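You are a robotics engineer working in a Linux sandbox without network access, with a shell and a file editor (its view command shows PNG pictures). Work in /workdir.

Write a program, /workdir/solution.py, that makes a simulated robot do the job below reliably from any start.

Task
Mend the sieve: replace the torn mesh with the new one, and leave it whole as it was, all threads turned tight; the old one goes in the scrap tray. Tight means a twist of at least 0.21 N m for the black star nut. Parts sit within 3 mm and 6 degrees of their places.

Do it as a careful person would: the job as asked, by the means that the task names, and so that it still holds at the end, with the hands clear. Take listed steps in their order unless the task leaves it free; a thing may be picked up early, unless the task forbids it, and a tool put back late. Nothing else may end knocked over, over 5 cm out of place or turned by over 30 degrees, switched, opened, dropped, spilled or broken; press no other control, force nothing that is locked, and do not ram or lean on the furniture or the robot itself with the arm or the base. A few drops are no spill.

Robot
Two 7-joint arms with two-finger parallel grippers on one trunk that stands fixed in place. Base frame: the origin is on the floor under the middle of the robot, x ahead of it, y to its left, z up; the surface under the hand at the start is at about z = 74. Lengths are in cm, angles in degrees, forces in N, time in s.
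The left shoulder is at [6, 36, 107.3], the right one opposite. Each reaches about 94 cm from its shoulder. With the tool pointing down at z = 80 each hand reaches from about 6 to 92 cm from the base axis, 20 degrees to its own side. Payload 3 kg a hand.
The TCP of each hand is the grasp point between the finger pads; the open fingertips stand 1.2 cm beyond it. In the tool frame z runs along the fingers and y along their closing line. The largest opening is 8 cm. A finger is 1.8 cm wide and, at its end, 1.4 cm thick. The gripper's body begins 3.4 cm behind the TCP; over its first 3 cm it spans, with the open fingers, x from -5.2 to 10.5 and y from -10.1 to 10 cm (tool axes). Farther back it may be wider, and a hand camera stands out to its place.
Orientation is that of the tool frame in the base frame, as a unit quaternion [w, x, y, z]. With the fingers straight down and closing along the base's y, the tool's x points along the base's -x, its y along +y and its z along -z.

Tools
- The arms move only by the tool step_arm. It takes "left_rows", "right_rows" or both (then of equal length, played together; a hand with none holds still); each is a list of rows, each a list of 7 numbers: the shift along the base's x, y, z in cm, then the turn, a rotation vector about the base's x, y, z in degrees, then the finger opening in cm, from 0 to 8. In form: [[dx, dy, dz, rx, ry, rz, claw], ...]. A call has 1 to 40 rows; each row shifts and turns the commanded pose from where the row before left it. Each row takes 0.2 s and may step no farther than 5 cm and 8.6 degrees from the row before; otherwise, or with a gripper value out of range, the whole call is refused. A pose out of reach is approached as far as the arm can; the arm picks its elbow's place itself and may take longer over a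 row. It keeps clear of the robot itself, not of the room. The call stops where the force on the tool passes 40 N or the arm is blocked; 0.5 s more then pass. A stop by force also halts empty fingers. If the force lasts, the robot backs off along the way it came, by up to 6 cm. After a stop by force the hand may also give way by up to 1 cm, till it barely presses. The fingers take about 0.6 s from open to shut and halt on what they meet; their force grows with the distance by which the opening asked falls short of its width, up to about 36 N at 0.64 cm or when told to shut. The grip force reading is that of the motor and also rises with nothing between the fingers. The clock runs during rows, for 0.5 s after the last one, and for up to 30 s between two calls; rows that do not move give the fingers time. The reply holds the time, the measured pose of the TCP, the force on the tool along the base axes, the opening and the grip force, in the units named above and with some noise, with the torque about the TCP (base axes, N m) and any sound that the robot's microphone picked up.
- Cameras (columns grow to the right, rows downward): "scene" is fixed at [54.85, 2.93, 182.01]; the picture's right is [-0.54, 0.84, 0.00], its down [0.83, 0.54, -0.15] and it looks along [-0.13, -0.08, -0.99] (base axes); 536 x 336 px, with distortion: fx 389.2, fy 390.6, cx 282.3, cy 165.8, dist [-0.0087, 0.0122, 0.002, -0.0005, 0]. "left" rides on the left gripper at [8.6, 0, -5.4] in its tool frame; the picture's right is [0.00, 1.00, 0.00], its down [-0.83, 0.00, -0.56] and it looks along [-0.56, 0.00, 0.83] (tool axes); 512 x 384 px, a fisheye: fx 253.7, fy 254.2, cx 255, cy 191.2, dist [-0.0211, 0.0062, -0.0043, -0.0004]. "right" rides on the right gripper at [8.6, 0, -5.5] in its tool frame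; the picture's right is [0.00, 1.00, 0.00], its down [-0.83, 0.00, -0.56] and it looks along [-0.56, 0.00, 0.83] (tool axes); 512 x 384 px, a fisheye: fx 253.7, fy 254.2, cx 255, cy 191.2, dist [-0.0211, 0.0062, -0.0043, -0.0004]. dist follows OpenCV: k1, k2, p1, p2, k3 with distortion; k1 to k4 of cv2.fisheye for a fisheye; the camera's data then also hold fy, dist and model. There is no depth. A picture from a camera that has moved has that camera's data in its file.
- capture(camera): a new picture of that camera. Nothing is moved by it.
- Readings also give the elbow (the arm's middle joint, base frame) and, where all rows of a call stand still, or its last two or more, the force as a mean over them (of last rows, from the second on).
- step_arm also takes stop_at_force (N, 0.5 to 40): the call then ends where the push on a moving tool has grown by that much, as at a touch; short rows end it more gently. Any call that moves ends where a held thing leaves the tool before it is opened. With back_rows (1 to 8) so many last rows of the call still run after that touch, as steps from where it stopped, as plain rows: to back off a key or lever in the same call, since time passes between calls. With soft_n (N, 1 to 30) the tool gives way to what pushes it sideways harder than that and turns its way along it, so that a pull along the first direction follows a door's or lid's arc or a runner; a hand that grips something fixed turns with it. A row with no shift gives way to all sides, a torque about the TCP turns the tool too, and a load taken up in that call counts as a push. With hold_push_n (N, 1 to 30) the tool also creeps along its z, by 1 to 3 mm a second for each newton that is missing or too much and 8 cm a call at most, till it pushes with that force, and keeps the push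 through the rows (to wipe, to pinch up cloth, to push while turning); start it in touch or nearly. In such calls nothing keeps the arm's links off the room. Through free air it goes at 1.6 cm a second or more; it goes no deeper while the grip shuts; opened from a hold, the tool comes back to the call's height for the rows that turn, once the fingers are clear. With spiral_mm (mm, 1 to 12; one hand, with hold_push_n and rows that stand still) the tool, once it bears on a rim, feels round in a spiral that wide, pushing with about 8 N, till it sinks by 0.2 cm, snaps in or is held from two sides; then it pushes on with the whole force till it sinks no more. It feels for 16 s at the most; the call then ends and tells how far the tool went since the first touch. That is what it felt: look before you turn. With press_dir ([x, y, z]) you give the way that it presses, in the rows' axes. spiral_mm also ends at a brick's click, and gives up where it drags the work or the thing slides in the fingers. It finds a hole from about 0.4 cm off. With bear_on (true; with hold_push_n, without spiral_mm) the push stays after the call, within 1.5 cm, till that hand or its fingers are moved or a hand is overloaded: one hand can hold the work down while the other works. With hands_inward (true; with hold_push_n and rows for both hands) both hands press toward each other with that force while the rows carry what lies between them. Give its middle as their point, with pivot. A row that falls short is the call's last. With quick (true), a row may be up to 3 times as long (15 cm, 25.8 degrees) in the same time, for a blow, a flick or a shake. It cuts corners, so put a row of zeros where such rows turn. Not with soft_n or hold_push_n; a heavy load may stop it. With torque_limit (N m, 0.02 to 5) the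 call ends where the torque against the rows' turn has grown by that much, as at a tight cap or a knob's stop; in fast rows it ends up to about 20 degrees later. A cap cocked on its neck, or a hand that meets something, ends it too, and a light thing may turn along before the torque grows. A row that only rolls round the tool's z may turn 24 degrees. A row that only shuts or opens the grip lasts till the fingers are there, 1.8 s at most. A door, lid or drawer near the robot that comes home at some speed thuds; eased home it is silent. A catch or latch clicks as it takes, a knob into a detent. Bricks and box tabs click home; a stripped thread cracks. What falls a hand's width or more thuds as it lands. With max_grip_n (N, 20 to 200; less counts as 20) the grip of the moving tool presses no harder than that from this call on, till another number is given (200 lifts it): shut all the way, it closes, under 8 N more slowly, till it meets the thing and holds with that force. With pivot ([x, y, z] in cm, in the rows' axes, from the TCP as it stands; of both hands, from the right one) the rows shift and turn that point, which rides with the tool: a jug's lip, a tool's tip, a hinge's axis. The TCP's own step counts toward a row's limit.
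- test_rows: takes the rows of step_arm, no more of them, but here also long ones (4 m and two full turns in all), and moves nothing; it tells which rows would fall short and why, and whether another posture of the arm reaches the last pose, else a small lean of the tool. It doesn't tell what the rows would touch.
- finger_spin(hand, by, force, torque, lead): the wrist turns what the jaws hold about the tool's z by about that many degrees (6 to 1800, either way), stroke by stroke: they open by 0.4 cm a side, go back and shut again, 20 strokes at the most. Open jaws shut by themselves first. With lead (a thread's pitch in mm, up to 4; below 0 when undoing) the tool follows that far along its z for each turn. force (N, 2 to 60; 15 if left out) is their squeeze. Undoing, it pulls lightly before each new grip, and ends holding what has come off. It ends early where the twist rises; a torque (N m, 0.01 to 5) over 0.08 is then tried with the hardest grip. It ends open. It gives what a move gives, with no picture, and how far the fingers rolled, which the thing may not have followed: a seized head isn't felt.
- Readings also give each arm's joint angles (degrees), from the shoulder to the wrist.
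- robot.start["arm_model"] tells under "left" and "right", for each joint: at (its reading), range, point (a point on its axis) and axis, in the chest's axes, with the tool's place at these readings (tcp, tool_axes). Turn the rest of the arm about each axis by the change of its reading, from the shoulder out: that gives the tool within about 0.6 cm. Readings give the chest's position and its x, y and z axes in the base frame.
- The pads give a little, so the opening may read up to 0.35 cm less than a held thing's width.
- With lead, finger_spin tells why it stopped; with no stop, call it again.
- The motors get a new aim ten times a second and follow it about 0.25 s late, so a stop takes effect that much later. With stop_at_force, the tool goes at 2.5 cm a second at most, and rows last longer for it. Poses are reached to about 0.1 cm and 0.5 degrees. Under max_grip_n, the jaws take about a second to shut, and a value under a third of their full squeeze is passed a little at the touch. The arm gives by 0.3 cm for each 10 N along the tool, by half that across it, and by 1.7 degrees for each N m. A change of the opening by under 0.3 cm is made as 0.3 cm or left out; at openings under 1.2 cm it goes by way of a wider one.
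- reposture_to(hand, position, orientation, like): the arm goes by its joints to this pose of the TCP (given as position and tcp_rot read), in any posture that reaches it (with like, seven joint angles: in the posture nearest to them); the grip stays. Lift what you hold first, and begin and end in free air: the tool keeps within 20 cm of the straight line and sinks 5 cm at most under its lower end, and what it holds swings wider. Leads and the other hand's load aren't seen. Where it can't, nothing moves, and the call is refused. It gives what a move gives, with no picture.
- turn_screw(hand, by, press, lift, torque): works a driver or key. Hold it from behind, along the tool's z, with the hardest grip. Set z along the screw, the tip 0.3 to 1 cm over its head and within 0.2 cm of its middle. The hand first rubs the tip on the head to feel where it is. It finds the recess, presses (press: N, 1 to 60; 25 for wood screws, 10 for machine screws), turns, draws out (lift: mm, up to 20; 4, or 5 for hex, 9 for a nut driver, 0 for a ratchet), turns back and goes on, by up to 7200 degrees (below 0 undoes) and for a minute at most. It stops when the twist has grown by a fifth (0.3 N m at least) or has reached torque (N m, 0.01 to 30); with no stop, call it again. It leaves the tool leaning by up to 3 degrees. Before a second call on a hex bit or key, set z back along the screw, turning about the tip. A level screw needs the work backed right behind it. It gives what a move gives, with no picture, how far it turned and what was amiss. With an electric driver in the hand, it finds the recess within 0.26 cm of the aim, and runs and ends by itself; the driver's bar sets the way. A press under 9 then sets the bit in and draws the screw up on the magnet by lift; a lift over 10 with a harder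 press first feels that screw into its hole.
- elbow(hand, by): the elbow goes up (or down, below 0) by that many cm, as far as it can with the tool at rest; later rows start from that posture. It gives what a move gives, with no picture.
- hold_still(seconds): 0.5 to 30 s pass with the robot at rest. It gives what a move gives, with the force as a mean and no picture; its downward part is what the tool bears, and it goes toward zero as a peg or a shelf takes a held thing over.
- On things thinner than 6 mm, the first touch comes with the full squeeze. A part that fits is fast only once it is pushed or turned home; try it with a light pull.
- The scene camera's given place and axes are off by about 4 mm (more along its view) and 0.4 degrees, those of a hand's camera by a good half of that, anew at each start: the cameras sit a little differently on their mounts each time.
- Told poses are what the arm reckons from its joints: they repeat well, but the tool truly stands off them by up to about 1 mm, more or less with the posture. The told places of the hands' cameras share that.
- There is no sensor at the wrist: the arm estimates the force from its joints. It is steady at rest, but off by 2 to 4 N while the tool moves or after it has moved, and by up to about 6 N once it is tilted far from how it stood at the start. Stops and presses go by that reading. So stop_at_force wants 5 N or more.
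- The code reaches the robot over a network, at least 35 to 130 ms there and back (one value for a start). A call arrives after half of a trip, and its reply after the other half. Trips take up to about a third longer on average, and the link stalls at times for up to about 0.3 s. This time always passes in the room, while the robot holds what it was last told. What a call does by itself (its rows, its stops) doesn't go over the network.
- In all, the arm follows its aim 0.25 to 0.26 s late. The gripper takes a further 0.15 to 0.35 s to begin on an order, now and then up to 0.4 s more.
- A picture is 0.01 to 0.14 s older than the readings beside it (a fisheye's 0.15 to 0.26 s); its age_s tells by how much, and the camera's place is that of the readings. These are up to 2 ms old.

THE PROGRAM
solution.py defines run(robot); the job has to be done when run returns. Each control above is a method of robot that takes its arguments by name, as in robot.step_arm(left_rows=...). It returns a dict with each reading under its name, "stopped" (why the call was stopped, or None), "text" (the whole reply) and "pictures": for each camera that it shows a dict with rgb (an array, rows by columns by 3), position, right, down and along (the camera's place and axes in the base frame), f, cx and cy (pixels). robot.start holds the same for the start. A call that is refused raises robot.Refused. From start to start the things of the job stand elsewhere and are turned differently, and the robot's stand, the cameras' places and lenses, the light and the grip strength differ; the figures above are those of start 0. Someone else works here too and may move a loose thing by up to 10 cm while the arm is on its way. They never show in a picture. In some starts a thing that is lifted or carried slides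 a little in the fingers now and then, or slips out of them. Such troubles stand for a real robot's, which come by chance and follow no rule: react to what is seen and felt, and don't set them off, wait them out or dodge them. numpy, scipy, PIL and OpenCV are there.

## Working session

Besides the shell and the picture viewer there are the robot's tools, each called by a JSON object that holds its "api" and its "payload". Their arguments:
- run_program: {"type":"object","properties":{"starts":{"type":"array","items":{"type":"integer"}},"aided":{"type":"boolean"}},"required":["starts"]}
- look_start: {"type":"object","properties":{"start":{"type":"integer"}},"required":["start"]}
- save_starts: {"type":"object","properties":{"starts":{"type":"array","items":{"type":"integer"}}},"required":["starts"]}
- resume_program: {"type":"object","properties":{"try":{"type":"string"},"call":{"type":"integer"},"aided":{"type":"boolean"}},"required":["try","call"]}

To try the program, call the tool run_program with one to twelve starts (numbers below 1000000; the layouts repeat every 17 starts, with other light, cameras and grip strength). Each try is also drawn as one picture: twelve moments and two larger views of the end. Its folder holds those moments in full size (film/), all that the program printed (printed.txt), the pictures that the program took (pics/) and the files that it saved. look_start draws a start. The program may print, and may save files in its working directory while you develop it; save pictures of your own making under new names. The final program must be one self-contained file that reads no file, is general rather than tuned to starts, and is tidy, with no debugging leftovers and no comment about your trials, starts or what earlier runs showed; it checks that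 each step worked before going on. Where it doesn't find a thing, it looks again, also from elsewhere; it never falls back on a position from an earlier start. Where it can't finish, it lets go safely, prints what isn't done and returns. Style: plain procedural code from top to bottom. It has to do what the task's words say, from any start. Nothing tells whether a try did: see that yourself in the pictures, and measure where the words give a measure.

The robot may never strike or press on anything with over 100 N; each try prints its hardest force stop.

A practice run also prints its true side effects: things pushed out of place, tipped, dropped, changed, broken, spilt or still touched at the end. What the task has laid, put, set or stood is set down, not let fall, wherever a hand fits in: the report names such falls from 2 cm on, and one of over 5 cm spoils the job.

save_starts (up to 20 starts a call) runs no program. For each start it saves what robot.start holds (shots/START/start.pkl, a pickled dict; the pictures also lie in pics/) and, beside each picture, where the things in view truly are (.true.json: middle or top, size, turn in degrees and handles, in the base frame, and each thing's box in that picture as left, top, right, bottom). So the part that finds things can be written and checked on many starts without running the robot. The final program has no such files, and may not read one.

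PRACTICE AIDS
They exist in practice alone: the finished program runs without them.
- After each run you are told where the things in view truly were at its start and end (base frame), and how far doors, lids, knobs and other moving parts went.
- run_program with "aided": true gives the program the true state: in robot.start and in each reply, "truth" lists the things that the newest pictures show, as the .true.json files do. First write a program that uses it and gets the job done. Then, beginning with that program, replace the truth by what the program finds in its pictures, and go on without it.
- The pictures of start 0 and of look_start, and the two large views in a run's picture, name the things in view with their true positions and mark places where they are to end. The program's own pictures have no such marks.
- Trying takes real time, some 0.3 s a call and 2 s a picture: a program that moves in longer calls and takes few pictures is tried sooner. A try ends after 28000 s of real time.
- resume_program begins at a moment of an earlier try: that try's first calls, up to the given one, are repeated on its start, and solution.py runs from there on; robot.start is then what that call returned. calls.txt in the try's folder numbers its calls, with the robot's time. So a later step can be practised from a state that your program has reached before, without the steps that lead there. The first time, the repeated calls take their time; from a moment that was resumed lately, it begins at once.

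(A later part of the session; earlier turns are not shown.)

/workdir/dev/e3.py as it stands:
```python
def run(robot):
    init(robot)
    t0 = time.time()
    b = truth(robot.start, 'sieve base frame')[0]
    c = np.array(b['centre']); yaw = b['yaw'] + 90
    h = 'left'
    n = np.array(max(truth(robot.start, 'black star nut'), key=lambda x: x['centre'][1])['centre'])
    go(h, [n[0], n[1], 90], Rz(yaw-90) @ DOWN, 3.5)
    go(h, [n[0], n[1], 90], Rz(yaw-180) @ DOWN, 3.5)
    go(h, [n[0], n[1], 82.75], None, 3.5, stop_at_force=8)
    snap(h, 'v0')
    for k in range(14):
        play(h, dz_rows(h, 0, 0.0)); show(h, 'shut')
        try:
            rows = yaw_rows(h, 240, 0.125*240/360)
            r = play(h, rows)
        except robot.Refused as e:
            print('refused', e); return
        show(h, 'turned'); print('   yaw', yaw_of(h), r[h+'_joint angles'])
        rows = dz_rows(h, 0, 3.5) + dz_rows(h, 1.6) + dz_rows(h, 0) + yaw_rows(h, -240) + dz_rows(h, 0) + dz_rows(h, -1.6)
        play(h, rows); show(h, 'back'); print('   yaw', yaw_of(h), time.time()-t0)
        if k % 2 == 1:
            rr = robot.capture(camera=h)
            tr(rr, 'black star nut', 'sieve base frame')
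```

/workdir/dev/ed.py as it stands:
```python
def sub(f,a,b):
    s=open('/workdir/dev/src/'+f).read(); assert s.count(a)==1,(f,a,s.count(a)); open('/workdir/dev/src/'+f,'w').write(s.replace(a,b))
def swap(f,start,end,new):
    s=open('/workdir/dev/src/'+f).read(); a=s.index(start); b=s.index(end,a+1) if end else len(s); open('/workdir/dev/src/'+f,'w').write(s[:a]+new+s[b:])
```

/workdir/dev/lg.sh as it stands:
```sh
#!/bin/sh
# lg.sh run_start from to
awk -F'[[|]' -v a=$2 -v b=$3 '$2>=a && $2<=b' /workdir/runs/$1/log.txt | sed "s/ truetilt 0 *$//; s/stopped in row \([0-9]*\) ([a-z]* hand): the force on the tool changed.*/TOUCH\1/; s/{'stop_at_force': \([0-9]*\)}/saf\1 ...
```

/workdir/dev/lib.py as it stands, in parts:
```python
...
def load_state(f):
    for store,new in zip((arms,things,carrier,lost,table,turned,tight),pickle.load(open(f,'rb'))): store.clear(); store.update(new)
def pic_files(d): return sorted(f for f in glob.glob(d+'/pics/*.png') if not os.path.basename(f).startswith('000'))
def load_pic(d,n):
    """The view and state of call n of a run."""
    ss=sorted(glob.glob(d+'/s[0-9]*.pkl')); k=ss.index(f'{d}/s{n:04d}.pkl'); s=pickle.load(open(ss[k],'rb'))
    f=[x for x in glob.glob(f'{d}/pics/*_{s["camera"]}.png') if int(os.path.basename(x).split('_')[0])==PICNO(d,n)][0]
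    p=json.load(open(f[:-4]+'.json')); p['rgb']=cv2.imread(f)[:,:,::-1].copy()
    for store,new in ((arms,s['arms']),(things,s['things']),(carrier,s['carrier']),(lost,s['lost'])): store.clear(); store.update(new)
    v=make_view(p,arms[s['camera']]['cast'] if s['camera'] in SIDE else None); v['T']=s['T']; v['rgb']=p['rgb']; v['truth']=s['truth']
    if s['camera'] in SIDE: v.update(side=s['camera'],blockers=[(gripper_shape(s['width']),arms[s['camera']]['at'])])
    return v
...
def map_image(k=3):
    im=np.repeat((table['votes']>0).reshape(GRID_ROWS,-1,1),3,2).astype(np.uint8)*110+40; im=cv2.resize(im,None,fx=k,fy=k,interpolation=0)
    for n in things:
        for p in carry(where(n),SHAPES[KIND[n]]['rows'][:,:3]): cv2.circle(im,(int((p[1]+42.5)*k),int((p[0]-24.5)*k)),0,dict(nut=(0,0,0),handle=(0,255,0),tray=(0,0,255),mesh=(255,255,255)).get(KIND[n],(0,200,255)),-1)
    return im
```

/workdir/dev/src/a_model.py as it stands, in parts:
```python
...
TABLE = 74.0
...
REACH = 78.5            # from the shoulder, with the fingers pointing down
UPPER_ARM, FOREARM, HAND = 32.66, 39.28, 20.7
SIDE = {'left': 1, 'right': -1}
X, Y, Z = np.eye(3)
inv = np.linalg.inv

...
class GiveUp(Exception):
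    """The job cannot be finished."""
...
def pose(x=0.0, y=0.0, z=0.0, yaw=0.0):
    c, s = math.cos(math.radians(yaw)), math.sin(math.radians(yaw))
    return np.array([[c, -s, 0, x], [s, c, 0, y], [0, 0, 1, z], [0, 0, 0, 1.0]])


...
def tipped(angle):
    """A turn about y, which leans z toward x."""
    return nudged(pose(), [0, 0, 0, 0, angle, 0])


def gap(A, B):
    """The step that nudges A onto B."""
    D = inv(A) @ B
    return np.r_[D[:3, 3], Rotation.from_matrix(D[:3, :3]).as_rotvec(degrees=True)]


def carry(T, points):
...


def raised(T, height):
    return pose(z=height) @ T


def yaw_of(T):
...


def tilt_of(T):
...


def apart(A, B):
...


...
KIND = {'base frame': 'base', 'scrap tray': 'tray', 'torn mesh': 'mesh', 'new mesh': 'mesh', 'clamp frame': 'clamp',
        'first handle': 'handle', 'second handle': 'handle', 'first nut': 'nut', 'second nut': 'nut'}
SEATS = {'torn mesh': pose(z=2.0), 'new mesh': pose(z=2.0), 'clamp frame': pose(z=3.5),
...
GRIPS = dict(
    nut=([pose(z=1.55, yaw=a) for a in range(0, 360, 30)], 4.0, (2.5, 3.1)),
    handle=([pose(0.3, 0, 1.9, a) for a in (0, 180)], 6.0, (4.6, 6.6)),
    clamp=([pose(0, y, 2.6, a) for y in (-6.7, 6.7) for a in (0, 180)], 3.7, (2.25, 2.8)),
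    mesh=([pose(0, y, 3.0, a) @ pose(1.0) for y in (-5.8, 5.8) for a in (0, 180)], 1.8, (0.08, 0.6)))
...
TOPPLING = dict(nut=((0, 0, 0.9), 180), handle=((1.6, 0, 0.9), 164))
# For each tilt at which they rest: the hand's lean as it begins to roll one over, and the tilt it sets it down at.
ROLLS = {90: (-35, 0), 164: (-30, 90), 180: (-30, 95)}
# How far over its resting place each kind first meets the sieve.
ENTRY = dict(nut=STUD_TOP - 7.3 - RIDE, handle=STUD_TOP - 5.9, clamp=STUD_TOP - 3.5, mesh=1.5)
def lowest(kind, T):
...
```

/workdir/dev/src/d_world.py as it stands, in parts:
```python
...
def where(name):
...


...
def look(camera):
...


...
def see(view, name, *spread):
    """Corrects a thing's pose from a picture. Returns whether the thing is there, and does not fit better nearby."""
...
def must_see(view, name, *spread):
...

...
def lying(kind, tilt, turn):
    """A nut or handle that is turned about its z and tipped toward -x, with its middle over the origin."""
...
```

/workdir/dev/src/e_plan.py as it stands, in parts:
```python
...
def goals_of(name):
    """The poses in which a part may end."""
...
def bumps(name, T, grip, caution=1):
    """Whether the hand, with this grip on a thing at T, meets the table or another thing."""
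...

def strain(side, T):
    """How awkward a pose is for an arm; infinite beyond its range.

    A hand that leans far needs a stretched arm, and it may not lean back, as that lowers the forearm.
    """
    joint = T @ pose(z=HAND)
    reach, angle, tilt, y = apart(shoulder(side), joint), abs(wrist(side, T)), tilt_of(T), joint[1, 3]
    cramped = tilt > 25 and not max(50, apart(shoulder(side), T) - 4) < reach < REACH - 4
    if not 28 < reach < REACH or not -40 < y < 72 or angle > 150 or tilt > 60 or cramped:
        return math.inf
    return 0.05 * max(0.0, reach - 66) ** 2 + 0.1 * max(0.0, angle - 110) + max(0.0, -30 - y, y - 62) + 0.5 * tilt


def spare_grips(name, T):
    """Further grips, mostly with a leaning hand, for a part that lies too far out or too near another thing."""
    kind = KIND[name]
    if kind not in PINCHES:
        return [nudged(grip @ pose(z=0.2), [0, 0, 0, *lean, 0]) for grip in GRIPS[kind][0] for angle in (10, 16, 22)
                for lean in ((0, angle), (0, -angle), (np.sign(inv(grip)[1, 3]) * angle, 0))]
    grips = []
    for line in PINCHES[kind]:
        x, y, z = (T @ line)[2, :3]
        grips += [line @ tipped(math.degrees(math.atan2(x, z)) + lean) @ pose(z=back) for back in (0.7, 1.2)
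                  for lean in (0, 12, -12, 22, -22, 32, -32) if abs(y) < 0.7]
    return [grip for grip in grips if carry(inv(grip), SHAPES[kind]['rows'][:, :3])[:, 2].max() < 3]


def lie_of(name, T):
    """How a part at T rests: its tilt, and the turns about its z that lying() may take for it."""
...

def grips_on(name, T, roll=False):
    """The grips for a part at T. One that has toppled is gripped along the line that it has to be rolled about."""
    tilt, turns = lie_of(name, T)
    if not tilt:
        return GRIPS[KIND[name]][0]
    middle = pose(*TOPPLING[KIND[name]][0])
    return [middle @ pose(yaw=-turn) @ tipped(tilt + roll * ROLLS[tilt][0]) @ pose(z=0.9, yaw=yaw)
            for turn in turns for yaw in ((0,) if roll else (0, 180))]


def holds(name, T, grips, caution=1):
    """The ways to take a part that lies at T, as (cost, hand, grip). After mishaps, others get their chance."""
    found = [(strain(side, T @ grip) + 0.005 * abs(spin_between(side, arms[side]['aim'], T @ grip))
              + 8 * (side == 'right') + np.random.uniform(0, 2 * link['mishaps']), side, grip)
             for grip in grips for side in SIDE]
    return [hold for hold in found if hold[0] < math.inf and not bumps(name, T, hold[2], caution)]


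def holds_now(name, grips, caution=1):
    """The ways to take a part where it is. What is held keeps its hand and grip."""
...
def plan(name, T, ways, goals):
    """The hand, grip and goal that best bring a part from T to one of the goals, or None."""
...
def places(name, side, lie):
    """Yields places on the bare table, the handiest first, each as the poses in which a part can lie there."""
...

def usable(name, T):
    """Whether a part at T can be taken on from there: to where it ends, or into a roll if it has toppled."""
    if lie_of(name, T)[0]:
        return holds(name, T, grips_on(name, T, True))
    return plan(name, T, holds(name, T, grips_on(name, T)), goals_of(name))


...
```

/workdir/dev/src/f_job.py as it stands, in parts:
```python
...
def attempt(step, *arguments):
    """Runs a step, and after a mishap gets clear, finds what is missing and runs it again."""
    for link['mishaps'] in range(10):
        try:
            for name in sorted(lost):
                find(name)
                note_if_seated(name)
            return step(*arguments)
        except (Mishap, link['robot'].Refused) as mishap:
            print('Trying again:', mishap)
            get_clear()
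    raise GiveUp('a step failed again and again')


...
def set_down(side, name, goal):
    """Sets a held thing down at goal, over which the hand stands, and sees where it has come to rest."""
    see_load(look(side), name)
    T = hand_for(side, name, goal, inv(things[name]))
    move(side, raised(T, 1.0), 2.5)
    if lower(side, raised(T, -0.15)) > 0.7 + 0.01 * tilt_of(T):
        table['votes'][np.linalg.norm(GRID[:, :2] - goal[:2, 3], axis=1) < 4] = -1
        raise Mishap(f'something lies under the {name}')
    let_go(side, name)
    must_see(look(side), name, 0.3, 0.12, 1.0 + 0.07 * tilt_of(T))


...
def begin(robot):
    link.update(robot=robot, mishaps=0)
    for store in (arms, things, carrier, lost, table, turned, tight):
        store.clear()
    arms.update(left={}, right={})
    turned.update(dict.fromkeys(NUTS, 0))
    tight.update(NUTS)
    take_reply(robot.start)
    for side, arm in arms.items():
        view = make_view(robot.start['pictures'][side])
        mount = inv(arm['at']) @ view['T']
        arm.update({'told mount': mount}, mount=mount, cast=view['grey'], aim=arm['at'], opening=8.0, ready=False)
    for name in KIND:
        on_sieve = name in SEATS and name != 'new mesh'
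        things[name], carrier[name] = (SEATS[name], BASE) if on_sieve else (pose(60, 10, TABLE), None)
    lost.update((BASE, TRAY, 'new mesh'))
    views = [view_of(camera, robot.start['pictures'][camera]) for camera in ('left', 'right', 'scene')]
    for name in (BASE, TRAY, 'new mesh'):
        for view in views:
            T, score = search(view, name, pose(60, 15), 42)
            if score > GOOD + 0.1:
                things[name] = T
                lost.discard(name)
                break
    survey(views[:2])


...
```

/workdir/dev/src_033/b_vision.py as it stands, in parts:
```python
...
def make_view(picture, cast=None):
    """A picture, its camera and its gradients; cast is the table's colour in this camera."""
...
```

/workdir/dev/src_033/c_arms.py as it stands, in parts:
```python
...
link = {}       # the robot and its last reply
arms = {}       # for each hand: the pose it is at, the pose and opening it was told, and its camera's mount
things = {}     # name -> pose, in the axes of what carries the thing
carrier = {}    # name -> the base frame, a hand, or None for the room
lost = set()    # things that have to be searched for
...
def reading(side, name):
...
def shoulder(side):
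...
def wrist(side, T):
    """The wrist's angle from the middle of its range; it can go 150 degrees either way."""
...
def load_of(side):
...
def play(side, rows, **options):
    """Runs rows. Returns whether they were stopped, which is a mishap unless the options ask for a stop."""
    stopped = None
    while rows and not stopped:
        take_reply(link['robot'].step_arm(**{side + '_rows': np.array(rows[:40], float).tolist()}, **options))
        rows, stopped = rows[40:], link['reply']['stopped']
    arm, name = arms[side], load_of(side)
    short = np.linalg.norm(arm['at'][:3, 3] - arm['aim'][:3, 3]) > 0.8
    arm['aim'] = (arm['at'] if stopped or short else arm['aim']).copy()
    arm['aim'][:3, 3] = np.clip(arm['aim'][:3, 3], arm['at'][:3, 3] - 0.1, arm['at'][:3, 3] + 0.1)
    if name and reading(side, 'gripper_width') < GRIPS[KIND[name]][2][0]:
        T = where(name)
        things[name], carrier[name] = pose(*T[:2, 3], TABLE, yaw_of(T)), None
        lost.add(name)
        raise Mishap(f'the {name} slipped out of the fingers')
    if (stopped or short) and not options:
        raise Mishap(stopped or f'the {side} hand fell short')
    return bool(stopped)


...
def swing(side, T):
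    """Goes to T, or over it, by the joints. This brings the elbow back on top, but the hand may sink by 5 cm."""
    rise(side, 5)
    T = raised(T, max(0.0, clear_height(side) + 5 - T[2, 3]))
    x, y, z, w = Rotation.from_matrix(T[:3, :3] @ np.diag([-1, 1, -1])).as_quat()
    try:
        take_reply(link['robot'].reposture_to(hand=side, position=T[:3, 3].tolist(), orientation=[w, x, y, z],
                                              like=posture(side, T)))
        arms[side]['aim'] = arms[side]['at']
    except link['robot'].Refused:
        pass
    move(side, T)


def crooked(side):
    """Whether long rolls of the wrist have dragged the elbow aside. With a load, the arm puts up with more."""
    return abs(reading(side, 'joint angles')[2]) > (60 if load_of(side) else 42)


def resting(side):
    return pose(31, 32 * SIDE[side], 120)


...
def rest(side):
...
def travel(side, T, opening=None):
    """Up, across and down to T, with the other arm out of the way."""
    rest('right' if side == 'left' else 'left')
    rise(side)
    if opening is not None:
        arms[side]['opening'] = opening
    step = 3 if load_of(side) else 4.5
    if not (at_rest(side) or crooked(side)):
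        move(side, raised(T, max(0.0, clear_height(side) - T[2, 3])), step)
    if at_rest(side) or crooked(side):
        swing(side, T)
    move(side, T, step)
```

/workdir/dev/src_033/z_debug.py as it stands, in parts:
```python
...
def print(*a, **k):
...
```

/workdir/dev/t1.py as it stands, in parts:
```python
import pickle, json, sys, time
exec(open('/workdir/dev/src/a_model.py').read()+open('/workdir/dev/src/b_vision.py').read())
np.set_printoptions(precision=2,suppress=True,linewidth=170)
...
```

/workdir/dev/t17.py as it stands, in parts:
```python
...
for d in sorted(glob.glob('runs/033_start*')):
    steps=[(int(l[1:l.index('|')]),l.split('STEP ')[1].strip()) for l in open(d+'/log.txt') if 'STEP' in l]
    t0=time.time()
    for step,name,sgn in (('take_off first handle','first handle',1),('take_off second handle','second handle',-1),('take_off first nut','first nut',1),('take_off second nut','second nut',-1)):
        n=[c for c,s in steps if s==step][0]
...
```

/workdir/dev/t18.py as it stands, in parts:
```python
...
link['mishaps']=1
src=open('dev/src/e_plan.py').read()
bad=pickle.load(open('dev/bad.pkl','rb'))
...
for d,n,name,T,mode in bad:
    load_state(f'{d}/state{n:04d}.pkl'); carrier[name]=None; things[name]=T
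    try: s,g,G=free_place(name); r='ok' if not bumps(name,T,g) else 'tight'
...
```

```bash
cd /workdir && sh dev/lg.sh 035_start1 199 201 170; sh dev/lg.sh 035_start1 241 243 170; echo START2;  sh dev/lg.sh 035_start2 184 215 150 | grep -E "!!|see .* handle|load|toppled|saf|STEP"; echo ...;  sh dev/lg.sh 035_start2 348 420 150 | grep -E "!!|see .* handle|toppled|saf|STEP"; echo START3; sh dev/lg.sh 035_start3 322 363 150
```

```text
[199|342s] step l n5 [60.4 29.62 77.59] aim (60.25 29.53 77.55 y-102.8 t15.9) F[0.4 -2.2 -0.6] w7.65 j3 3.8 saf7 
[200|344s] step l n1 [60.4 29.62 77.58] aim (60.30 29.53 77.55 y-102.8 t15.9) F[0.5 -2.2 -0.6] w6.3 j3 3.8 
[201|345s] step l n7 [60.37 29.6 82.47] aim (60.30 29.53 87.21 y-102.8 t15.9) F[1.5 -1.6 -0.2] w0.0 j3 3.7 stopped in row 4 (left hand): the held thing left the tool; the
[201|345s] !! Trying again: the first handle slipped out of the fingers
[241|411s] step l n5 [44.76 25.44 76.28] aim (44.77 25.43 76.21 y163.0 t0.3) F[1.9 -1.6 0.9] w6.0 j3 -0.3 saf7 
[242|412s] step l n1 [44.77 25.44 76.28] aim (44.77 25.43 76.21 y163.0 t0.3) F[2.0 -1.5 0.9] w4.93 j3 -0.3 
[243|414s] step l n8 [44.75 25.44 81.31] aim (44.77 25.43 86.77 y163.0 t0.3) F[0.4 -2.3 -1.8] w0.0 j3 -0.7 stopped in row 4 (left hand): the held thing left the tool; the
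[243|414s] !! Trying again: the first handle slipped out of the fingers
START2
[186|323s] !! Trying again: the first handle slipped out of the fingers
[193|331s] toppled left first handle [0.68 0.64 0.63 0.61 0.6 0.6] 0.68 (67.31 35.96 76.23 y-110.5 t95.1)
[196|338s] see first handle [0.5] (59.27 9.42 83.28 y-0.1 t8.1) err [-1.52 4.6 3.47] y93.9 truetilt 9 
[199|343s] see first handle [0.24] (59.27 9.42 83.28 y-0.1 t8.1) err [-1.52 4.6 3.47] y93.9 truetilt 9 FAILED
[199|343s] !! Trying again: the first handle is not where it was
[202|345s] toppled left first handle [] 0.0 False
[205|355s] see first handle [0.44] (60.14 23.72 82.44 y90.9 t9.2) err [ -6.77 -12.89 7.05] y-169.1 truetilt 145 FAILED
[208|360s] toppled left first handle [0.69 0.63 0.57 0.55 0.53 0.46] 0.69 (67.24 40.81 75.81 y82.4 t144.7)
[211|376s] see first handle [0.89] (67.39 39.97 77.17 y87.3 t145.6) err [ 0.09 -0.12 -0.09] y-172.7 truetilt 145 
[214|378s] see first handle [0.94] (67.38 40.05 77.32 y86.1 t145.9) err [ 0.06 -0.03 0.05] y-173.9 truetilt 145 
...
[348|546s] STEP put_on first handle
[352|555s] see first handle [0.96] (48.40 3.28 75.79 y44.0 t164.2) err [-0.1 0.06 -0.02] y180.0 truetilt 164 
[354|556s] see first handle [0.9] (48.41 3.31 75.82 y43.8 t164.2) err [-0.09 0.09 0.01] y179.8 truetilt 164 
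[355|558s] step l n5 [46.85 1.86 76.17] aim (46.92 1.86 76.18 y43.2 t30.2) F[-1.1 0.0 -0.8] w5.98 j3 -43.5 saf7 
[362|570s] step l n3 [48.47 -1.62 77.76] aim (48.41 -1.54 77.56 y-47.3 t43.9) F[2.0 0.7 4.5] w4.93 j3 -12.2 saf7 
[365|573s] see first handle [1.0] (48.66 -1.74 75.61 y-47.5 t89.8) err [ 0. -0.03 0.02] y179.5 truetilt 90 
[365|573s] !! Trying again: the first handle needed another grip
[369|578s] see first handle [0.89] (48.65 -1.78 75.63 y-47.4 t90.3) err [ 0.01 -0.04 0.02] y179.6 truetilt 90 
[371|580s] see first handle [0.95] (48.66 -1.75 75.65 y-47.4 t90.2) err [ 0.01 -0.01 0.04] y179.6 truetilt 90 
[372|582s] step l n5 [48.1 -1.08 78.1] aim (48.14 -1.09 78.12 y-47.3 t0.3) F[-0.9 1.2 -0.7] w6.04 j3 -9.2 saf7 
[379|590s] step l n3 [45.98 -0.13 78.13] aim (46.01 -0.11 77.95 y-47.4 t1.0) F[0.6 1.9 3.1] w4.96 j3 -9.5 saf7 
[382|593s] see first handle [0.94] (46.53 -0.72 75.63 y-47.3 t90.5) err [0.08 0.03 0.02] y179.7 truetilt 90 
[382|593s] !! Trying again: the first handle needed another grip
[386|598s] see first handle [0.91] (46.53 -0.74 75.62 y-46.9 t90.2) err [ 0.08 -0. 0.01] y-179.9 truetilt 90 
[388|600s] see first handle [0.94] (46.55 -0.70 75.64 y-47.0 t90.1) err [0.1 0.04 0.04] y-180.0 truetilt 90 
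[389|602s] step l n5 [45.98 -0.07 78.05] aim (45.97 -0.01 78.08 y-47.2 t0.1) F[0.1 -1.3 2.2] w6.04 j3 -9.6 saf7 
[396|610s] step l n3 [46.01 -0.04 78.07] aim (45.99 -0.10 77.86 y-47.3 t0.6) F[-0.7 1.7 -0.6] w4.96 j3 -10.3 saf7 TOUCH3
[399|612s] see first handle [0.91] (46.61 -0.74 75.64 y-47.1 t90.2) err [0.07 0.01 0.03] y179.9 truetilt 90 
[399|612s] !! Trying again: the first handle needed another grip
[403|617s] see first handle [0.91] (46.62 -0.75 75.64 y-47.1 t90.5) err [ 0.06 -0. 0.03] y179.9 truetilt 90 
[405|619s] see first handle [0.95] (46.61 -0.73 75.65 y-47.0 t90.3) err [0.06 0.01 0.04] y-180.0 truetilt 90 
[406|621s] step l n5 [46.08 -0.08 78.16] aim (46.01 -0.04 78.20 y-47.3 t0.3) F[-1.1 2.9 -0.8] w6.04 j3 -10.0 saf7 
[413|629s] step l n3 [46.08 -0.11 78.17] aim (45.98 -0.08 77.99 y-47.0 t0.7) F[-1.9 -0.3 3.7] w4.96 j3 -10.1 saf7 
[416|632s] see first handle [0.91] (46.70 -0.71 75.62 y-46.8 t90.1) err [0.05 0.02 0.02] y-179.8 truetilt 90 
[416|632s] !! Trying again: the first handle needed another grip
[420|636s] see first handle [0.91] (46.69 -0.71 75.59 y-46.8 t90.4) err [ 0.03 0.02 -0.02] y-179.8 truetilt 90 
START3
[322|511s] see clamp [0.9] (62.43 15.45 77.50 y116.8 t0.1) err [0.03 0.05 0.05] y-0.2
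[322|511s] see base [0.88] (62.22 15.30 73.98 y116.8 t0.0) err [-0.18 -0.1 -0.02] y-0.2
[322|511s] STEP put_on first handle
[323|514s] step l n1 [56.37 12.34 87.93] aim (56.45 12.31 88.00 y-62.9 t0.4) F[0.3 -0.2 -0.6] w3.26 j3 7.5 
[324|515s] step l n4 [45.01 21.04 87.89] aim (45.01 21.01 88.00 y-39.2 t0.3) F[0.3 -0.3 -1.1] w7.6 j3 4.6 
[325|516s] step l n1 [45.02 21.02 84.3] aim (45.01 21.01 84.38 y-39.2 t0.3) F[1.0 -0.8 0.4] w7.6 j3 4.5 
[326|516s] see first handle [0.85] (44.70 19.19 76.46 y50.9 t90.5) err [ 0.02 0.01 -0.05] y-0.1 truetilt 90 
[327|518s] step l n2 [45.01 20.98 79.66] aim (45.01 21.00 79.75 y-39.2 t0.0) F[-0.1 -1.2 0.8] w7.6 j3 2.7 
[328|518s] see first handle [0.78] (44.71 19.20 76.51 y50.7 t90.5) err [ 0.04 0.03 -0.01] y-0.3 truetilt 90 
[329|520s] step l n5 [44.99 21.01 77.43] aim (45.05 20.99 77.52 y-38.8 t0.5) F[0.3 -0.4 -1.4] w7.6 j3 2.4 saf7 
[330|521s] step l n1 [44.99 21.01 77.42] aim (45.05 20.99 77.52 y-38.8 t0.5) F[0.3 -0.5 -1.4] w6.34 j3 2.4 
[331|523s] step l n7 [45.02 21.03 87.86] aim (45.05 20.99 87.93 y-38.8 t0.5) F[-1.0 -0.1 -1.8] w6.34 j3 5.5 
[332|526s] step l n10 [69.05 35.02 87.84] aim (69.00 35.00 87.93 y-84.2 t0.0) F[1.4 -0.2 -0.4] w6.34 j3 3.0 
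[333|527s] step l n2 [68.99 35.01 82.28] aim (69.00 35.00 82.40 y-84.2 t0.0) F[1.9 -0.3 -0.2] w6.34 j3 2.8 
[334|527s] load first handle [0.81 0.83] (0.96 -1.54 -0.86 y89.9 t90.4) err [ 0.1 -0. 0.04] y0.5 truetilt 90
[335|528s] step l n2 [69.02 35.05 78.34] aim (68.93 35.04 78.36 y-84.2 t0.4) F[1.0 -2.0 0.0] w6.34 j3 2.6 
[336|530s] step l n3 [69.04 35.05 77.43] aim (68.93 35.04 77.21 y-84.2 t0.4) F[1.0 -1.2 0.2] w6.34 j3 2.6 saf7 TOUCH3
[337|531s] step l n1 [68.97 35.07 77.41] aim (69.04 35.05 77.43 y-84.3 t0.5) F[1.4 -0.6 0.4] w7.05 j3 2.6 
[338|532s] step l n3 [68.92 35.05 84.36] aim (69.04 35.05 84.43 y-84.3 t0.5) F[0.5 -0.6 0.3] w7.05 j3 3.5 
[339|532s] see first handle [0.89] (67.54 33.99 76.45 y5.8 t90.4) err [ 0.09 -0.05 -0.06] y0.8 truetilt 90 
[339|532s] !! Trying again: the first handle needed another grip
[340|534s] step l n2 [68.95 35.03 88.01] aim (68.96 35.07 88.00 y-84.2 t0.5) F[1.9 -0.2 -2.2] w7.05 j3 3.9 
[341|536s] step l n5 [69.08 35.49 88.03] aim (68.99 35.57 88.00 y-84.2 t35.4) F[1.8 -1.5 -1.3] w7.64 j3 22.6 
[342|537s] step l n1 [69.07 35.54 84.19] aim (68.99 35.57 84.17 y-84.2 t35.4) F[1.6 -0.3 -2.0] w7.64 j3 22.4 
[343|537s] see first handle [0.9] (67.52 34.04 76.51 y5.5 t90.0) err [ 0.08 -0.01 0.01] y0.5 truetilt 90 
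[344|538s] step l n2 [68.86 36.99 79.24] aim (68.84 36.98 79.22 y-84.5 t35.0) F[1.6 -0.5 0.2] w7.64 j3 21.7 
[345|538s] see first handle [0.91] (67.53 34.02 76.55 y5.5 t90.0) err [ 0.09 -0.03 0.05] y0.5 truetilt 90 
[346|540s] step l n5 [69.08 35.55 77.28] aim (68.98 35.56 77.29 y-84.4 t35.0) F[0.1 -1.5 0.1] w7.64 j3 21.9 saf7 
[347|542s] step l n1 [69.08 35.55 77.29] aim (68.98 35.56 77.29 y-84.4 t35.0) F[0.1 -1.5 0.1] w6.34 j3 21.9 
[348|544s] step l n7 [69.0 35.52 87.71] aim (68.98 35.56 87.74 y-84.4 t35.0) F[-0.1 -0.8 -0.6] w6.34 j3 21.7 
[349|550s] step l n28 [46.63 33.58 87.79] aim (46.47 33.57 87.75 y50.8 t55.0) F[-0.4 0.7 -1.2] w6.34 j3 -11.2 
[350|551s] step l n3 [46.64 33.58 80.31] aim (46.47 33.57 80.42 y50.8 t55.0) F[-1.3 1.2 -0.8] w6.34 j3 -9.6 
[351|551s] load first handle [0.82 0.83] (0.69 -1.58 -1.39 y89.8 t54.9) err [ 0.03 0.13 -0.04] y-0.5
[352|553s] step l n2 [46.51 33.44 76.48] aim (46.48 33.56 76.36 y51.0 t54.9) F[0.5 -1.6 4.7] w6.34 j3 -8.7 
[353|554s] step l n3 [46.5 33.45 76.47] aim (46.48 33.56 75.21 y51.0 t54.9) F[-0.7 0.0 0.9] w6.34 j3 -8.7 saf7 TOUCH2
[354|555s] step l n3 [46.47 33.47 76.52] aim (46.48 33.56 75.21 y51.0 t54.9) F[-0.2 -2.4 1.3] w6.34 j3 -8.6 saf7 TOUCH2
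[354|555s] !! Trying again: something lies under the first handle
[355|557s] step l n7 [46.49 33.51 85.87] aim (46.47 33.47 85.90 y50.5 t54.6) F[-0.5 -1.1 -2.4] w6.34 j3 -10.1 
[356|560s] step l n8 [69.33 35.51 85.85] aim (69.30 35.40 85.87 y101.9 t55.1) F[-0.9 -0.6 -0.9] w6.34 j3 -7.5 
[357|561s] step l n2 [69.35 35.54 80.41] aim (69.30 35.40 80.37 y101.9 t55.1) F[1.3 -1.0 -0.6] w6.34 j3 -6.3 
[358|561s] load first handle [0.87 0.88] (0.67 -1.56 -1.38 y89.8 t54.8) err [-0.04 0.09 0.04] y0.2 truetilt 1
[359|562s] step l n2 [69.44 35.3 76.58] aim (69.32 35.41 76.36 y101.9 t55.0) F[0.9 -4.6 4.4] w6.34 j3 -6.9 
[360|563s] step l n3 [69.43 35.3 76.58] aim (69.32 35.41 75.21 y101.9 t55.0) F[-0.4 -3.5 1.7] w6.34 j3 -6.8 saf7 TOUCH2
[361|564s] step l n3 [69.4 35.39 76.6] aim (69.32 35.41 75.21 y101.9 t55.0) F[0.5 -2.0 1.3] w6.34 j3 -6.6 saf7 TOUCH2
[361|564s] !! Trying again: something lies under the first handle
[362|566s] step l n7 [69.33 35.43 85.85] aim (69.40 35.39 85.87 y102.4 t55.4) F[-0.1 -1.3 -2.0] w6.34 j3 -7.8 
[362|566s] !! Stopped as there is no room for the first handle. Not done: put the first handle on; put the second handle on; put the first nut on; tig
[362|566s] !! While leaving: there is no room for the first handle
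[363|572s] step l n22 [69.36 35.42 76.66] aim (69.40 35.39 75.37 y102.4 t55.4) F[0.5 0.1 -1.6] w6.34 j3 -5.6 saf7 TOUCH21
```

```bash
cd /workdir && cat > dev/t19.py <<'E'
exec(open('/workdir/dev/lib.py').read())
link['mishaps']=3
d='runs/035_start2'; load_state(f'{d}/state0348.pkl'); v=load_pic(d,416); name='first handle'; see(v,name,.3,.12,1)
T=where(name); tilt,turns=lie_of(name,T); print(tilt,turns,T[:3,3])
for g in grips_on(name,T,True):
    H=T@g; J=H@pose(z=HAND)
    print(H[:3,3],yaw_of(H),tilt_of(H),[(s,strain(s,H),round(apart(shoulder(s),J)),round(apart(shoulder(s),H)),round(wrist(s,H))) for s in SIDE],bumps(name,T,g))
    lie=lying('handle',0,turns[0]); print('goal',tilt_of(lie@g),(lie@g)[:3,3],bumps(name,raised(lie,TABLE),g))
    for s in SIDE:
        n=ok=0
        for goals in places(name,s,lie):
            n+=1; ok+=bool(plan(name,T,[(0,s,g)],goals))
        print(s,n,ok)
cv2.imwrite('view/a.png',map_image(6))
E
python dev/t19.py
```

```text
90 [0] [46.7  -0.71 75.62]
[45.74  0.34 77.95] -47.02220365807197 35.09736840335657 [('left', inf, 42, 53, 40), ('right', 19.994986287621913, 55, 54, -134)] False
goal 54.99999999999999 [0.74 0.   1.42] False
left 577 10
right 877 0
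```

View /workdir/view/a.png

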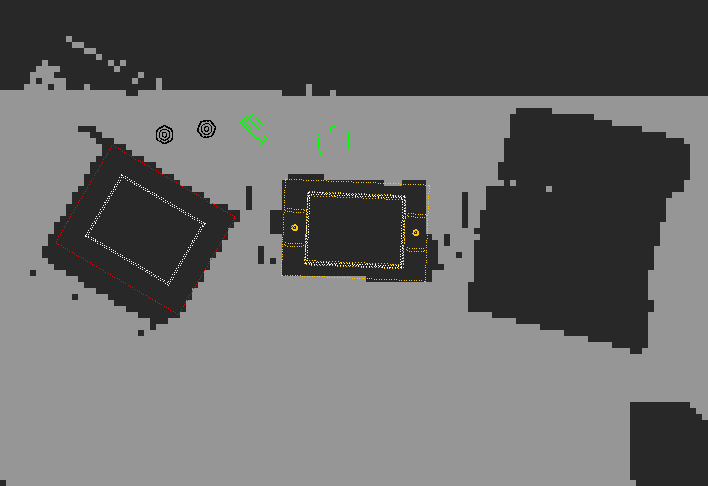

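```bash
cd /workdir && python - <<'E'
exec(open('dev/ed.py').read())
swap('a_model.py',"# For each tilt at which they rest","# How far over its resting place","""# For each way that they lie: the hand's lean as it begins to roll one over, and the tilt at which it sets it down.
# A handle needs to go only well past its point of balance.
ROLLS = {('nut', 90): (-35, 0), ('nut', 180): (-30, 95), ('handle', 90): (-30, 30), ('handle', 164): (-30, 104)}
""")
sub('c_arms.py',"""    arm['aim'] = (arm['at'] if stopped or short else arm['aim']).copy()
""","""    if short and not stopped and not options:
        arm.update(stuck=True, missed=[*arm['missed'], arm['aim']])
    arm['aim'] = (arm['at'] if stopped or short else arm['aim']).copy()
""")
sub('c_arms.py',"""        arms[side]['aim'] = arms[side]['at']
    except link""","""        arms[side].update(aim=arms[side]['at'], stuck=False)
    except link""")
swap('c_arms.py',"def crooked","def resting",'''def crooked(side):
    """Whether the arm has fallen short, or long rolls have dragged its elbow aside. With a load it puts up with more."""
    return arms[side]['stuck'] or abs(reading(side, 'joint angles')[2]) > (60 if load_of(side) else 42)


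''')
sub('c_arms.py',"rest('right' if side == 'left' else 'left')","rest(OTHER[side])")
sub('a_model.py',"SIDE = {'left': 1, 'right': -1}\n","SIDE = {'left': 1, 'right': -1}\nOTHER = {'left': 'right', 'right': 'left'}\n")
sub('f_job.py',"""        arm.update({'told mount': mount}, mount=mount, cast=view['grey'], aim=arm['at'], opening=8.0, ready=False)
""","""        arm.update({'told mount': mount}, mount=mount, cast=view['grey'], ready=False)
        arm.update(aim=arm['at'], opening=8.0, stuck=False, missed=[])
""")
swap('e_plan.py',"def strain","def spare_grips",'''def strain(side, T):
    """How awkward a pose is for an arm; infinite beyond its range.

    A hand that leans far needs a stretched arm, and it may not lean back, as that lowers the forearm.
    """
    joint, tilt = T @ pose(z=HAND), tilt_of(T)
    reach, angle, y = apart(shoulder(side), joint), abs(wrist(side, T)) + 0.6 * max(0.0, tilt - 10), joint[1, 3]
    nearest = max(50, apart(shoulder(side), T) - 4) if tilt > 37 else 42 if tilt > 25 else 28
    if not nearest < reach < REACH - 4 * (tilt > 25) or not -40 < y < 72 or angle > 150 or tilt > 60:
        return math.inf
    cost = 0.05 * max(0.0, reach - 66) ** 2 + 0.1 * max(0.0, angle - 110) + max(0.0, -30 - y, y - 62) + 0.5 * tilt
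    cost += 2 * max(0.0, 20 - apart(joint, resting(OTHER[side])))
    return cost + 50 * sum(apart(T, B) < 10 and np.linalg.norm(gap(T, B)[3:]) < 40 for B in arms[side]['missed'])


''')
swap('e_plan.py',"def grips_on","def holds(",'''def toppled_grips(kind, tilt, turn):
    """The upright grips on a part that lies so, along the line that it has to be rolled about."""
    return [pose(*TOPPLING[kind][0], -turn) @ tipped(tilt) @ pose(z=0.9, yaw=yaw) for yaw in (0, 180)]


''')
swap('e_plan.py',"def usable",None,'''def place_for(name, ways, lie, suits=None):
    """The hand, grip and goal for setting a part on the bare table in this lie, or None."""
    T = where(name)
    ways = [way for way in sorted(ways, key=lambda way: way[0])
            if tilt_of(lie @ way[2]) < 60 and not bumps(name, raised(lie, TABLE), way[2])][:16]
    for side in dict.fromkeys(way[1] for way in ways):
        for goals in islice((goals for goals in places(name, side, lie) if plan(name, T, ways, goals)), 100):
            choice = plan(name, T, ways, [goal for goal in goals if not suits or suits(goal)])
            if choice:
                return choice
    return None


def free_place(name):
    """The hand, grip and goal for setting a part aside, where it can be taken on from.

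    One that has toppled is rolled over if it can be. Else it is laid flat or, at worst, left as it hangs.
    """
    kind, T = KIND[name], where(name)
    tilt, turns = lie_of(name, T)
    grips = [grip for turn in turns for grip in toppled_grips(kind, tilt, turn)] or GRIPS[kind][0]
    lean, end = ROLLS.get((kind, tilt), (0, 0))
    rolls = [place_for(name, [(0, side, grip)], lying(kind, end, turn))
             for turn in turns for grip in toppled_grips(kind, tilt + lean, turn) for side in SIDE]

    def onward(P):
        if not tilt:
            return plan(name, P, holds(name, P, grips), goals_of(name))
        found = [(cost + strain(side, roll[2] @ grip), roll) for roll in rolls if roll
                 for cost, side, grip in holds(name, P, [roll[1]]) if side == roll[0]]
        return min(found, key=lambda option: option[0], default=(0, None))[1]

    roll = tilt and carrier[name] not in SIDE and onward(T)
    if roll:
        return roll
    spare = spare_grips(name, T)
    ways = holds_now(name, grips) or holds_now(name, spare) or holds_now(name, grips + spare, -1)
    if not ways:
        raise GiveUp(f'the {name} lies where it cannot be gripped')
    choice = (place_for(name, ways, lying(kind, tilt, turns[0]) if tilt else pose(), onward)
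              or place_for(name, ways, pose(*-T[:2, 3], -lowest(kind, T)) @ T))
    if not choice:
        raise GiveUp(f'there is no room for the {name}')
    return choice


''')
sub('f_job.py',"> 0.7 + 0.01 * tilt_of(T):","> 0.7 + 0.02 * tilt_of(T):")
sub('f_job.py',"""    must_see(look(side), name, 0.3, 0.12, 1.0 + 0.07 * tilt_of(T))
""","""    if max(tilt_of(T), tilt_of(goal)) > 25:      # it may have settled some other way
        lost.add(name)
    else:
        must_see(look(side), name, 0.3, 0.12, 1.0 + 0.07 * tilt_of(T))
""")
sub('f_job.py',"in range(10):\n        try:","in range(14):\n        try:")
s=open('dev/lib.py').read()
if 'missed' not in s:
    s=s.replace("store.clear(); store.update(new)\ndef pic_files","store.clear(); store.update(new)\n    for a in arms.values(): a.setdefault('missed',[]); a.setdefault('stuck',False)\ndef pic_files")
    s=s.replace("    v=make_view(p,","    for a in arms.values(): a.setdefault('missed',[]); a.setdefault('stuck',False)\n    v=make_view(p,")
    open('dev/lib.py','w').write(s)
E
cat > dev/t15.py <<'E'
exec(open('/workdir/dev/lib.py').read())
import collections
link['mishaps']=1; rng=np.random.default_rng(1)
for d in sorted(glob.glob('runs/033_start100[346789]')+['runs/033_start1011','runs/034_start1005','runs/034_start1010']):
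    steps=[(int(l[1:l.index('|')]),l.split('STEP ')[1].strip()) for l in open(d+'/log.txt') if 'STEP' in l]
    res=collections.Counter(); t0=time.time(); worst=0
    for step,name in (('take_off second handle','first handle'),('put_on first handle','first handle'),('put_on second nut','second nut')):
        n=[c for c,s in steps if s==step][0]
        for k in range(5):
            load_state(f'{d}/state{n:04d}.pkl'); kind=KIND[name]
            tilt=rng.choice([90,90,TOPPLING[kind][1]]); turn=0 if tilt>90 else rng.choice([0,90,270])
            at=where(name)
            things[name]=pose(*(at[:2,3]+rng.normal(size=2)*.5),at[2,3],rng.uniform(0,360))@lying(kind,tilt,turn); carrier[name]=None
            seq=''
            try:
                while lie_of(name,where(name))[0] and len(seq)<8:
                    t1=time.time(); s,g,T=free_place(name); worst=max(worst,time.time()-t1); seq+=s[0].upper() if abs(tilt_of(T)-tilt_of(where(name)))>30 else s[0]
                    a,b=lie_of(name,T)
                    if a: L=lying(kind,a,b[0]); T=pose(*carry(T,TOPPLING[kind][0])[:2],TABLE,math.degrees(math.atan2(-T[1,2],-T[0,2])))@L
                    things[name]=T
            except GiveUp as e: seq+='!'+str(e)[-9:]
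            res[kind[0]+':'+seq]+=1
    print(d[5:],dict(res),round(time.time()-t0),round(worst),flush=True)
E
python dev/t16.py; python dev/t15.py
```

```text
True [ 0.26  0.1   0.15  0.1   0.09 -0.34] [ 62.97 -18.11  73.97]
left part tilt 145 hand [63.   -2.63 78.61] -105 13 grip [ 1.6  -2.25 -0.31] [-1.  0.  0.] goal [46.    0.   76.81] 145 hand tilt 13 0.1
left part tilt 145 hand [49.63 -2.17 78.22] -19 32 grip [ 4.43 -0.   -0.45] [-0. -1.  0.] goal [49.69 -0.41 75.79] 164 hand tilt 0 0.2
left part tilt 164 hand [47.57 -1.15 76.14] -161 30 grip [2.25 0.   0.27] [ 0. -1.  0.] goal [44.81 -0.41 75.89] 104 hand tilt 30 0.0
left part tilt 104 hand [46.21  0.07 78.1 ] 19 14 grip [2.5 0.  0.9] [-0. -1.  0.] goal [45.15 -0.3  75.6 ] 90 hand tilt 0 0.1
True [ 0.08 -0.23 -0.04  0.01  0.   -0.2 ] [ 63.63 -15.95  73.97]
left part tilt 1 hand [ 48.9  -17.73  75.77] 2 0 grip [ 1.6  -0.01  1.9 ] [-1.  0.  0.] goal [ 47. -16.  74.] 0 hand tilt 1 0.1
033_start1003 {'h:L': 4, 'h:lL': 3, 'h:lLlL': 2, 'h:LlL': 1, 'n:lL': 1, 'n:L': 1, 'n:LlL': 3} 3 0
033_start1004 {'h:RlL': 2, 'h:lRL': 1, 'h:lRlL': 3, 'h:lR': 3, 'h:RlR': 1, 'n:lL': 1, 'n:L': 2, 'n:LlL': 2} 6 1
033_start1006 {'h:lL': 3, 'h:lLlR': 1, 'h:lR': 2, 'h:R': 1, 'h:lLlL': 2, 'h:lRrR': 1, 'n:lL': 2, 'n:R': 2, 'n:rL': 1} 5 1
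033_start1007 {'h:LlL': 4, 'h:lL': 4, 'h:lLlL': 1, 'h:L': 1, 'n:lL': 4, 'n:LlL': 1} 2 0
033_start1008 {'h:lL': 4, 'h:L': 4, 'h:LlL': 1, 'h:lLlL': 1, 'n:LlL': 2, 'n:lL': 2, 'n:L': 1} 17 6
033_start1009 {'h:RrL': 1, 'h:lL': 4, 'h:lRR': 2, 'h:lLL': 1, 'h:L': 2, 'n:rL': 3, 'n:lR': 1, 'n:lL': 1} 2 0
033_start1011 {'h:lR': 3, 'h:LlL': 1, 'h:RlR': 1, 'h:R': 2, 'h:LlR': 1, 'h:L': 2, 'n:lL': 2, 'n:lR': 1, 'n:rL': 1, 'n:RlR': 1} 3 1
034_start1005 {'h:R': 2, 'h:L': 2, 'h:lR': 3, 'h:LlL': 1, 'h:lL': 1, 'h:lLlL': 1, 'n:lL': 2, 'n:lR': 2, 'n:L': 1} 2 0
034_start1010 {'h:R': 1, 'h:lLR': 4, 'h:L': 2, 'h:LL': 1, 'h:lL': 1, 'h:lR': 1, 'n:lL': 1, 'n:RlL': 4} 3 0
```

```bash
cd /workdir && python - <<'E'
exec(open('dev/ed.py').read())
sub('a_model.py',"('handle', 164): (-30, 104)}","('handle', 164): (-37, 90)}")
sub('a_model.py',"# A handle needs to go only well past its point of balance.","# A handle that stands on edge needs to go only well past its point of balance.")
sub('e_plan.py',"if tilt > 37 else","if tilt > 40 else")
E
python dev/t15.py; ./mk.sh dev/x6.py
```

```text
033_start1003 {'h:L': 4, 'h:lL': 3, 'h:lLlL': 2, 'h:LlL': 1, 'n:lL': 1, 'n:L': 1, 'n:LlL': 3} 2 0
033_start1004 {'h:RlL': 2, 'h:lRlL': 3, 'h:lR': 3, 'h:lRlR': 2, 'n:lL': 1, 'n:L': 2, 'n:LlL': 2} 5 1
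033_start1006 {'h:lL': 3, 'h:lLlR': 1, 'h:lR': 2, 'h:R': 1, 'h:lLlL': 2, 'h:lRrR': 1, 'n:lL': 2, 'n:R': 2, 'n:rL': 1} 5 0
033_start1007 {'h:lLlL': 4, 'h:lL': 4, 'h:LlL': 1, 'h:L': 1, 'n:lL': 4, 'n:LlL': 1} 2 0
033_start1008 {'h:lL': 4, 'h:L': 4, 'h:LlL': 1, 'h:lLlL': 1, 'n:LlL': 2, 'n:lL': 2, 'n:L': 1} 18 6
033_start1009 {'h:lRR': 3, 'h:lL': 4, 'h:lLL': 1, 'h:L': 2, 'n:rL': 3, 'n:lR': 1, 'n:lL': 1} 3 0
033_start1011 {'h:lR': 3, 'h:lRlL': 1, 'h:RL': 1, 'h:R': 2, 'h:LL': 1, 'h:L': 2, 'n:lL': 2, 'n:lR': 1, 'n:rL': 1, 'n:RlR': 1} 3 1
034_start1005 {'h:R': 2, 'h:L': 2, 'h:lR': 3, 'h:lLlR': 1, 'h:lL': 1, 'h:lRlL': 1, 'n:lL': 2, 'n:lR': 2, 'n:L': 1} 3 0
034_start1010 {'h:R': 1, 'h:lLR': 2, 'h:L': 2, 'h:LR': 1, 'h:lL': 1, 'h:lR': 1, 'h:lRlL': 1, 'h:lLlR': 1, 'n:lL': 1, 'n:RlL': 4} 3 0
1688 solution.py
```

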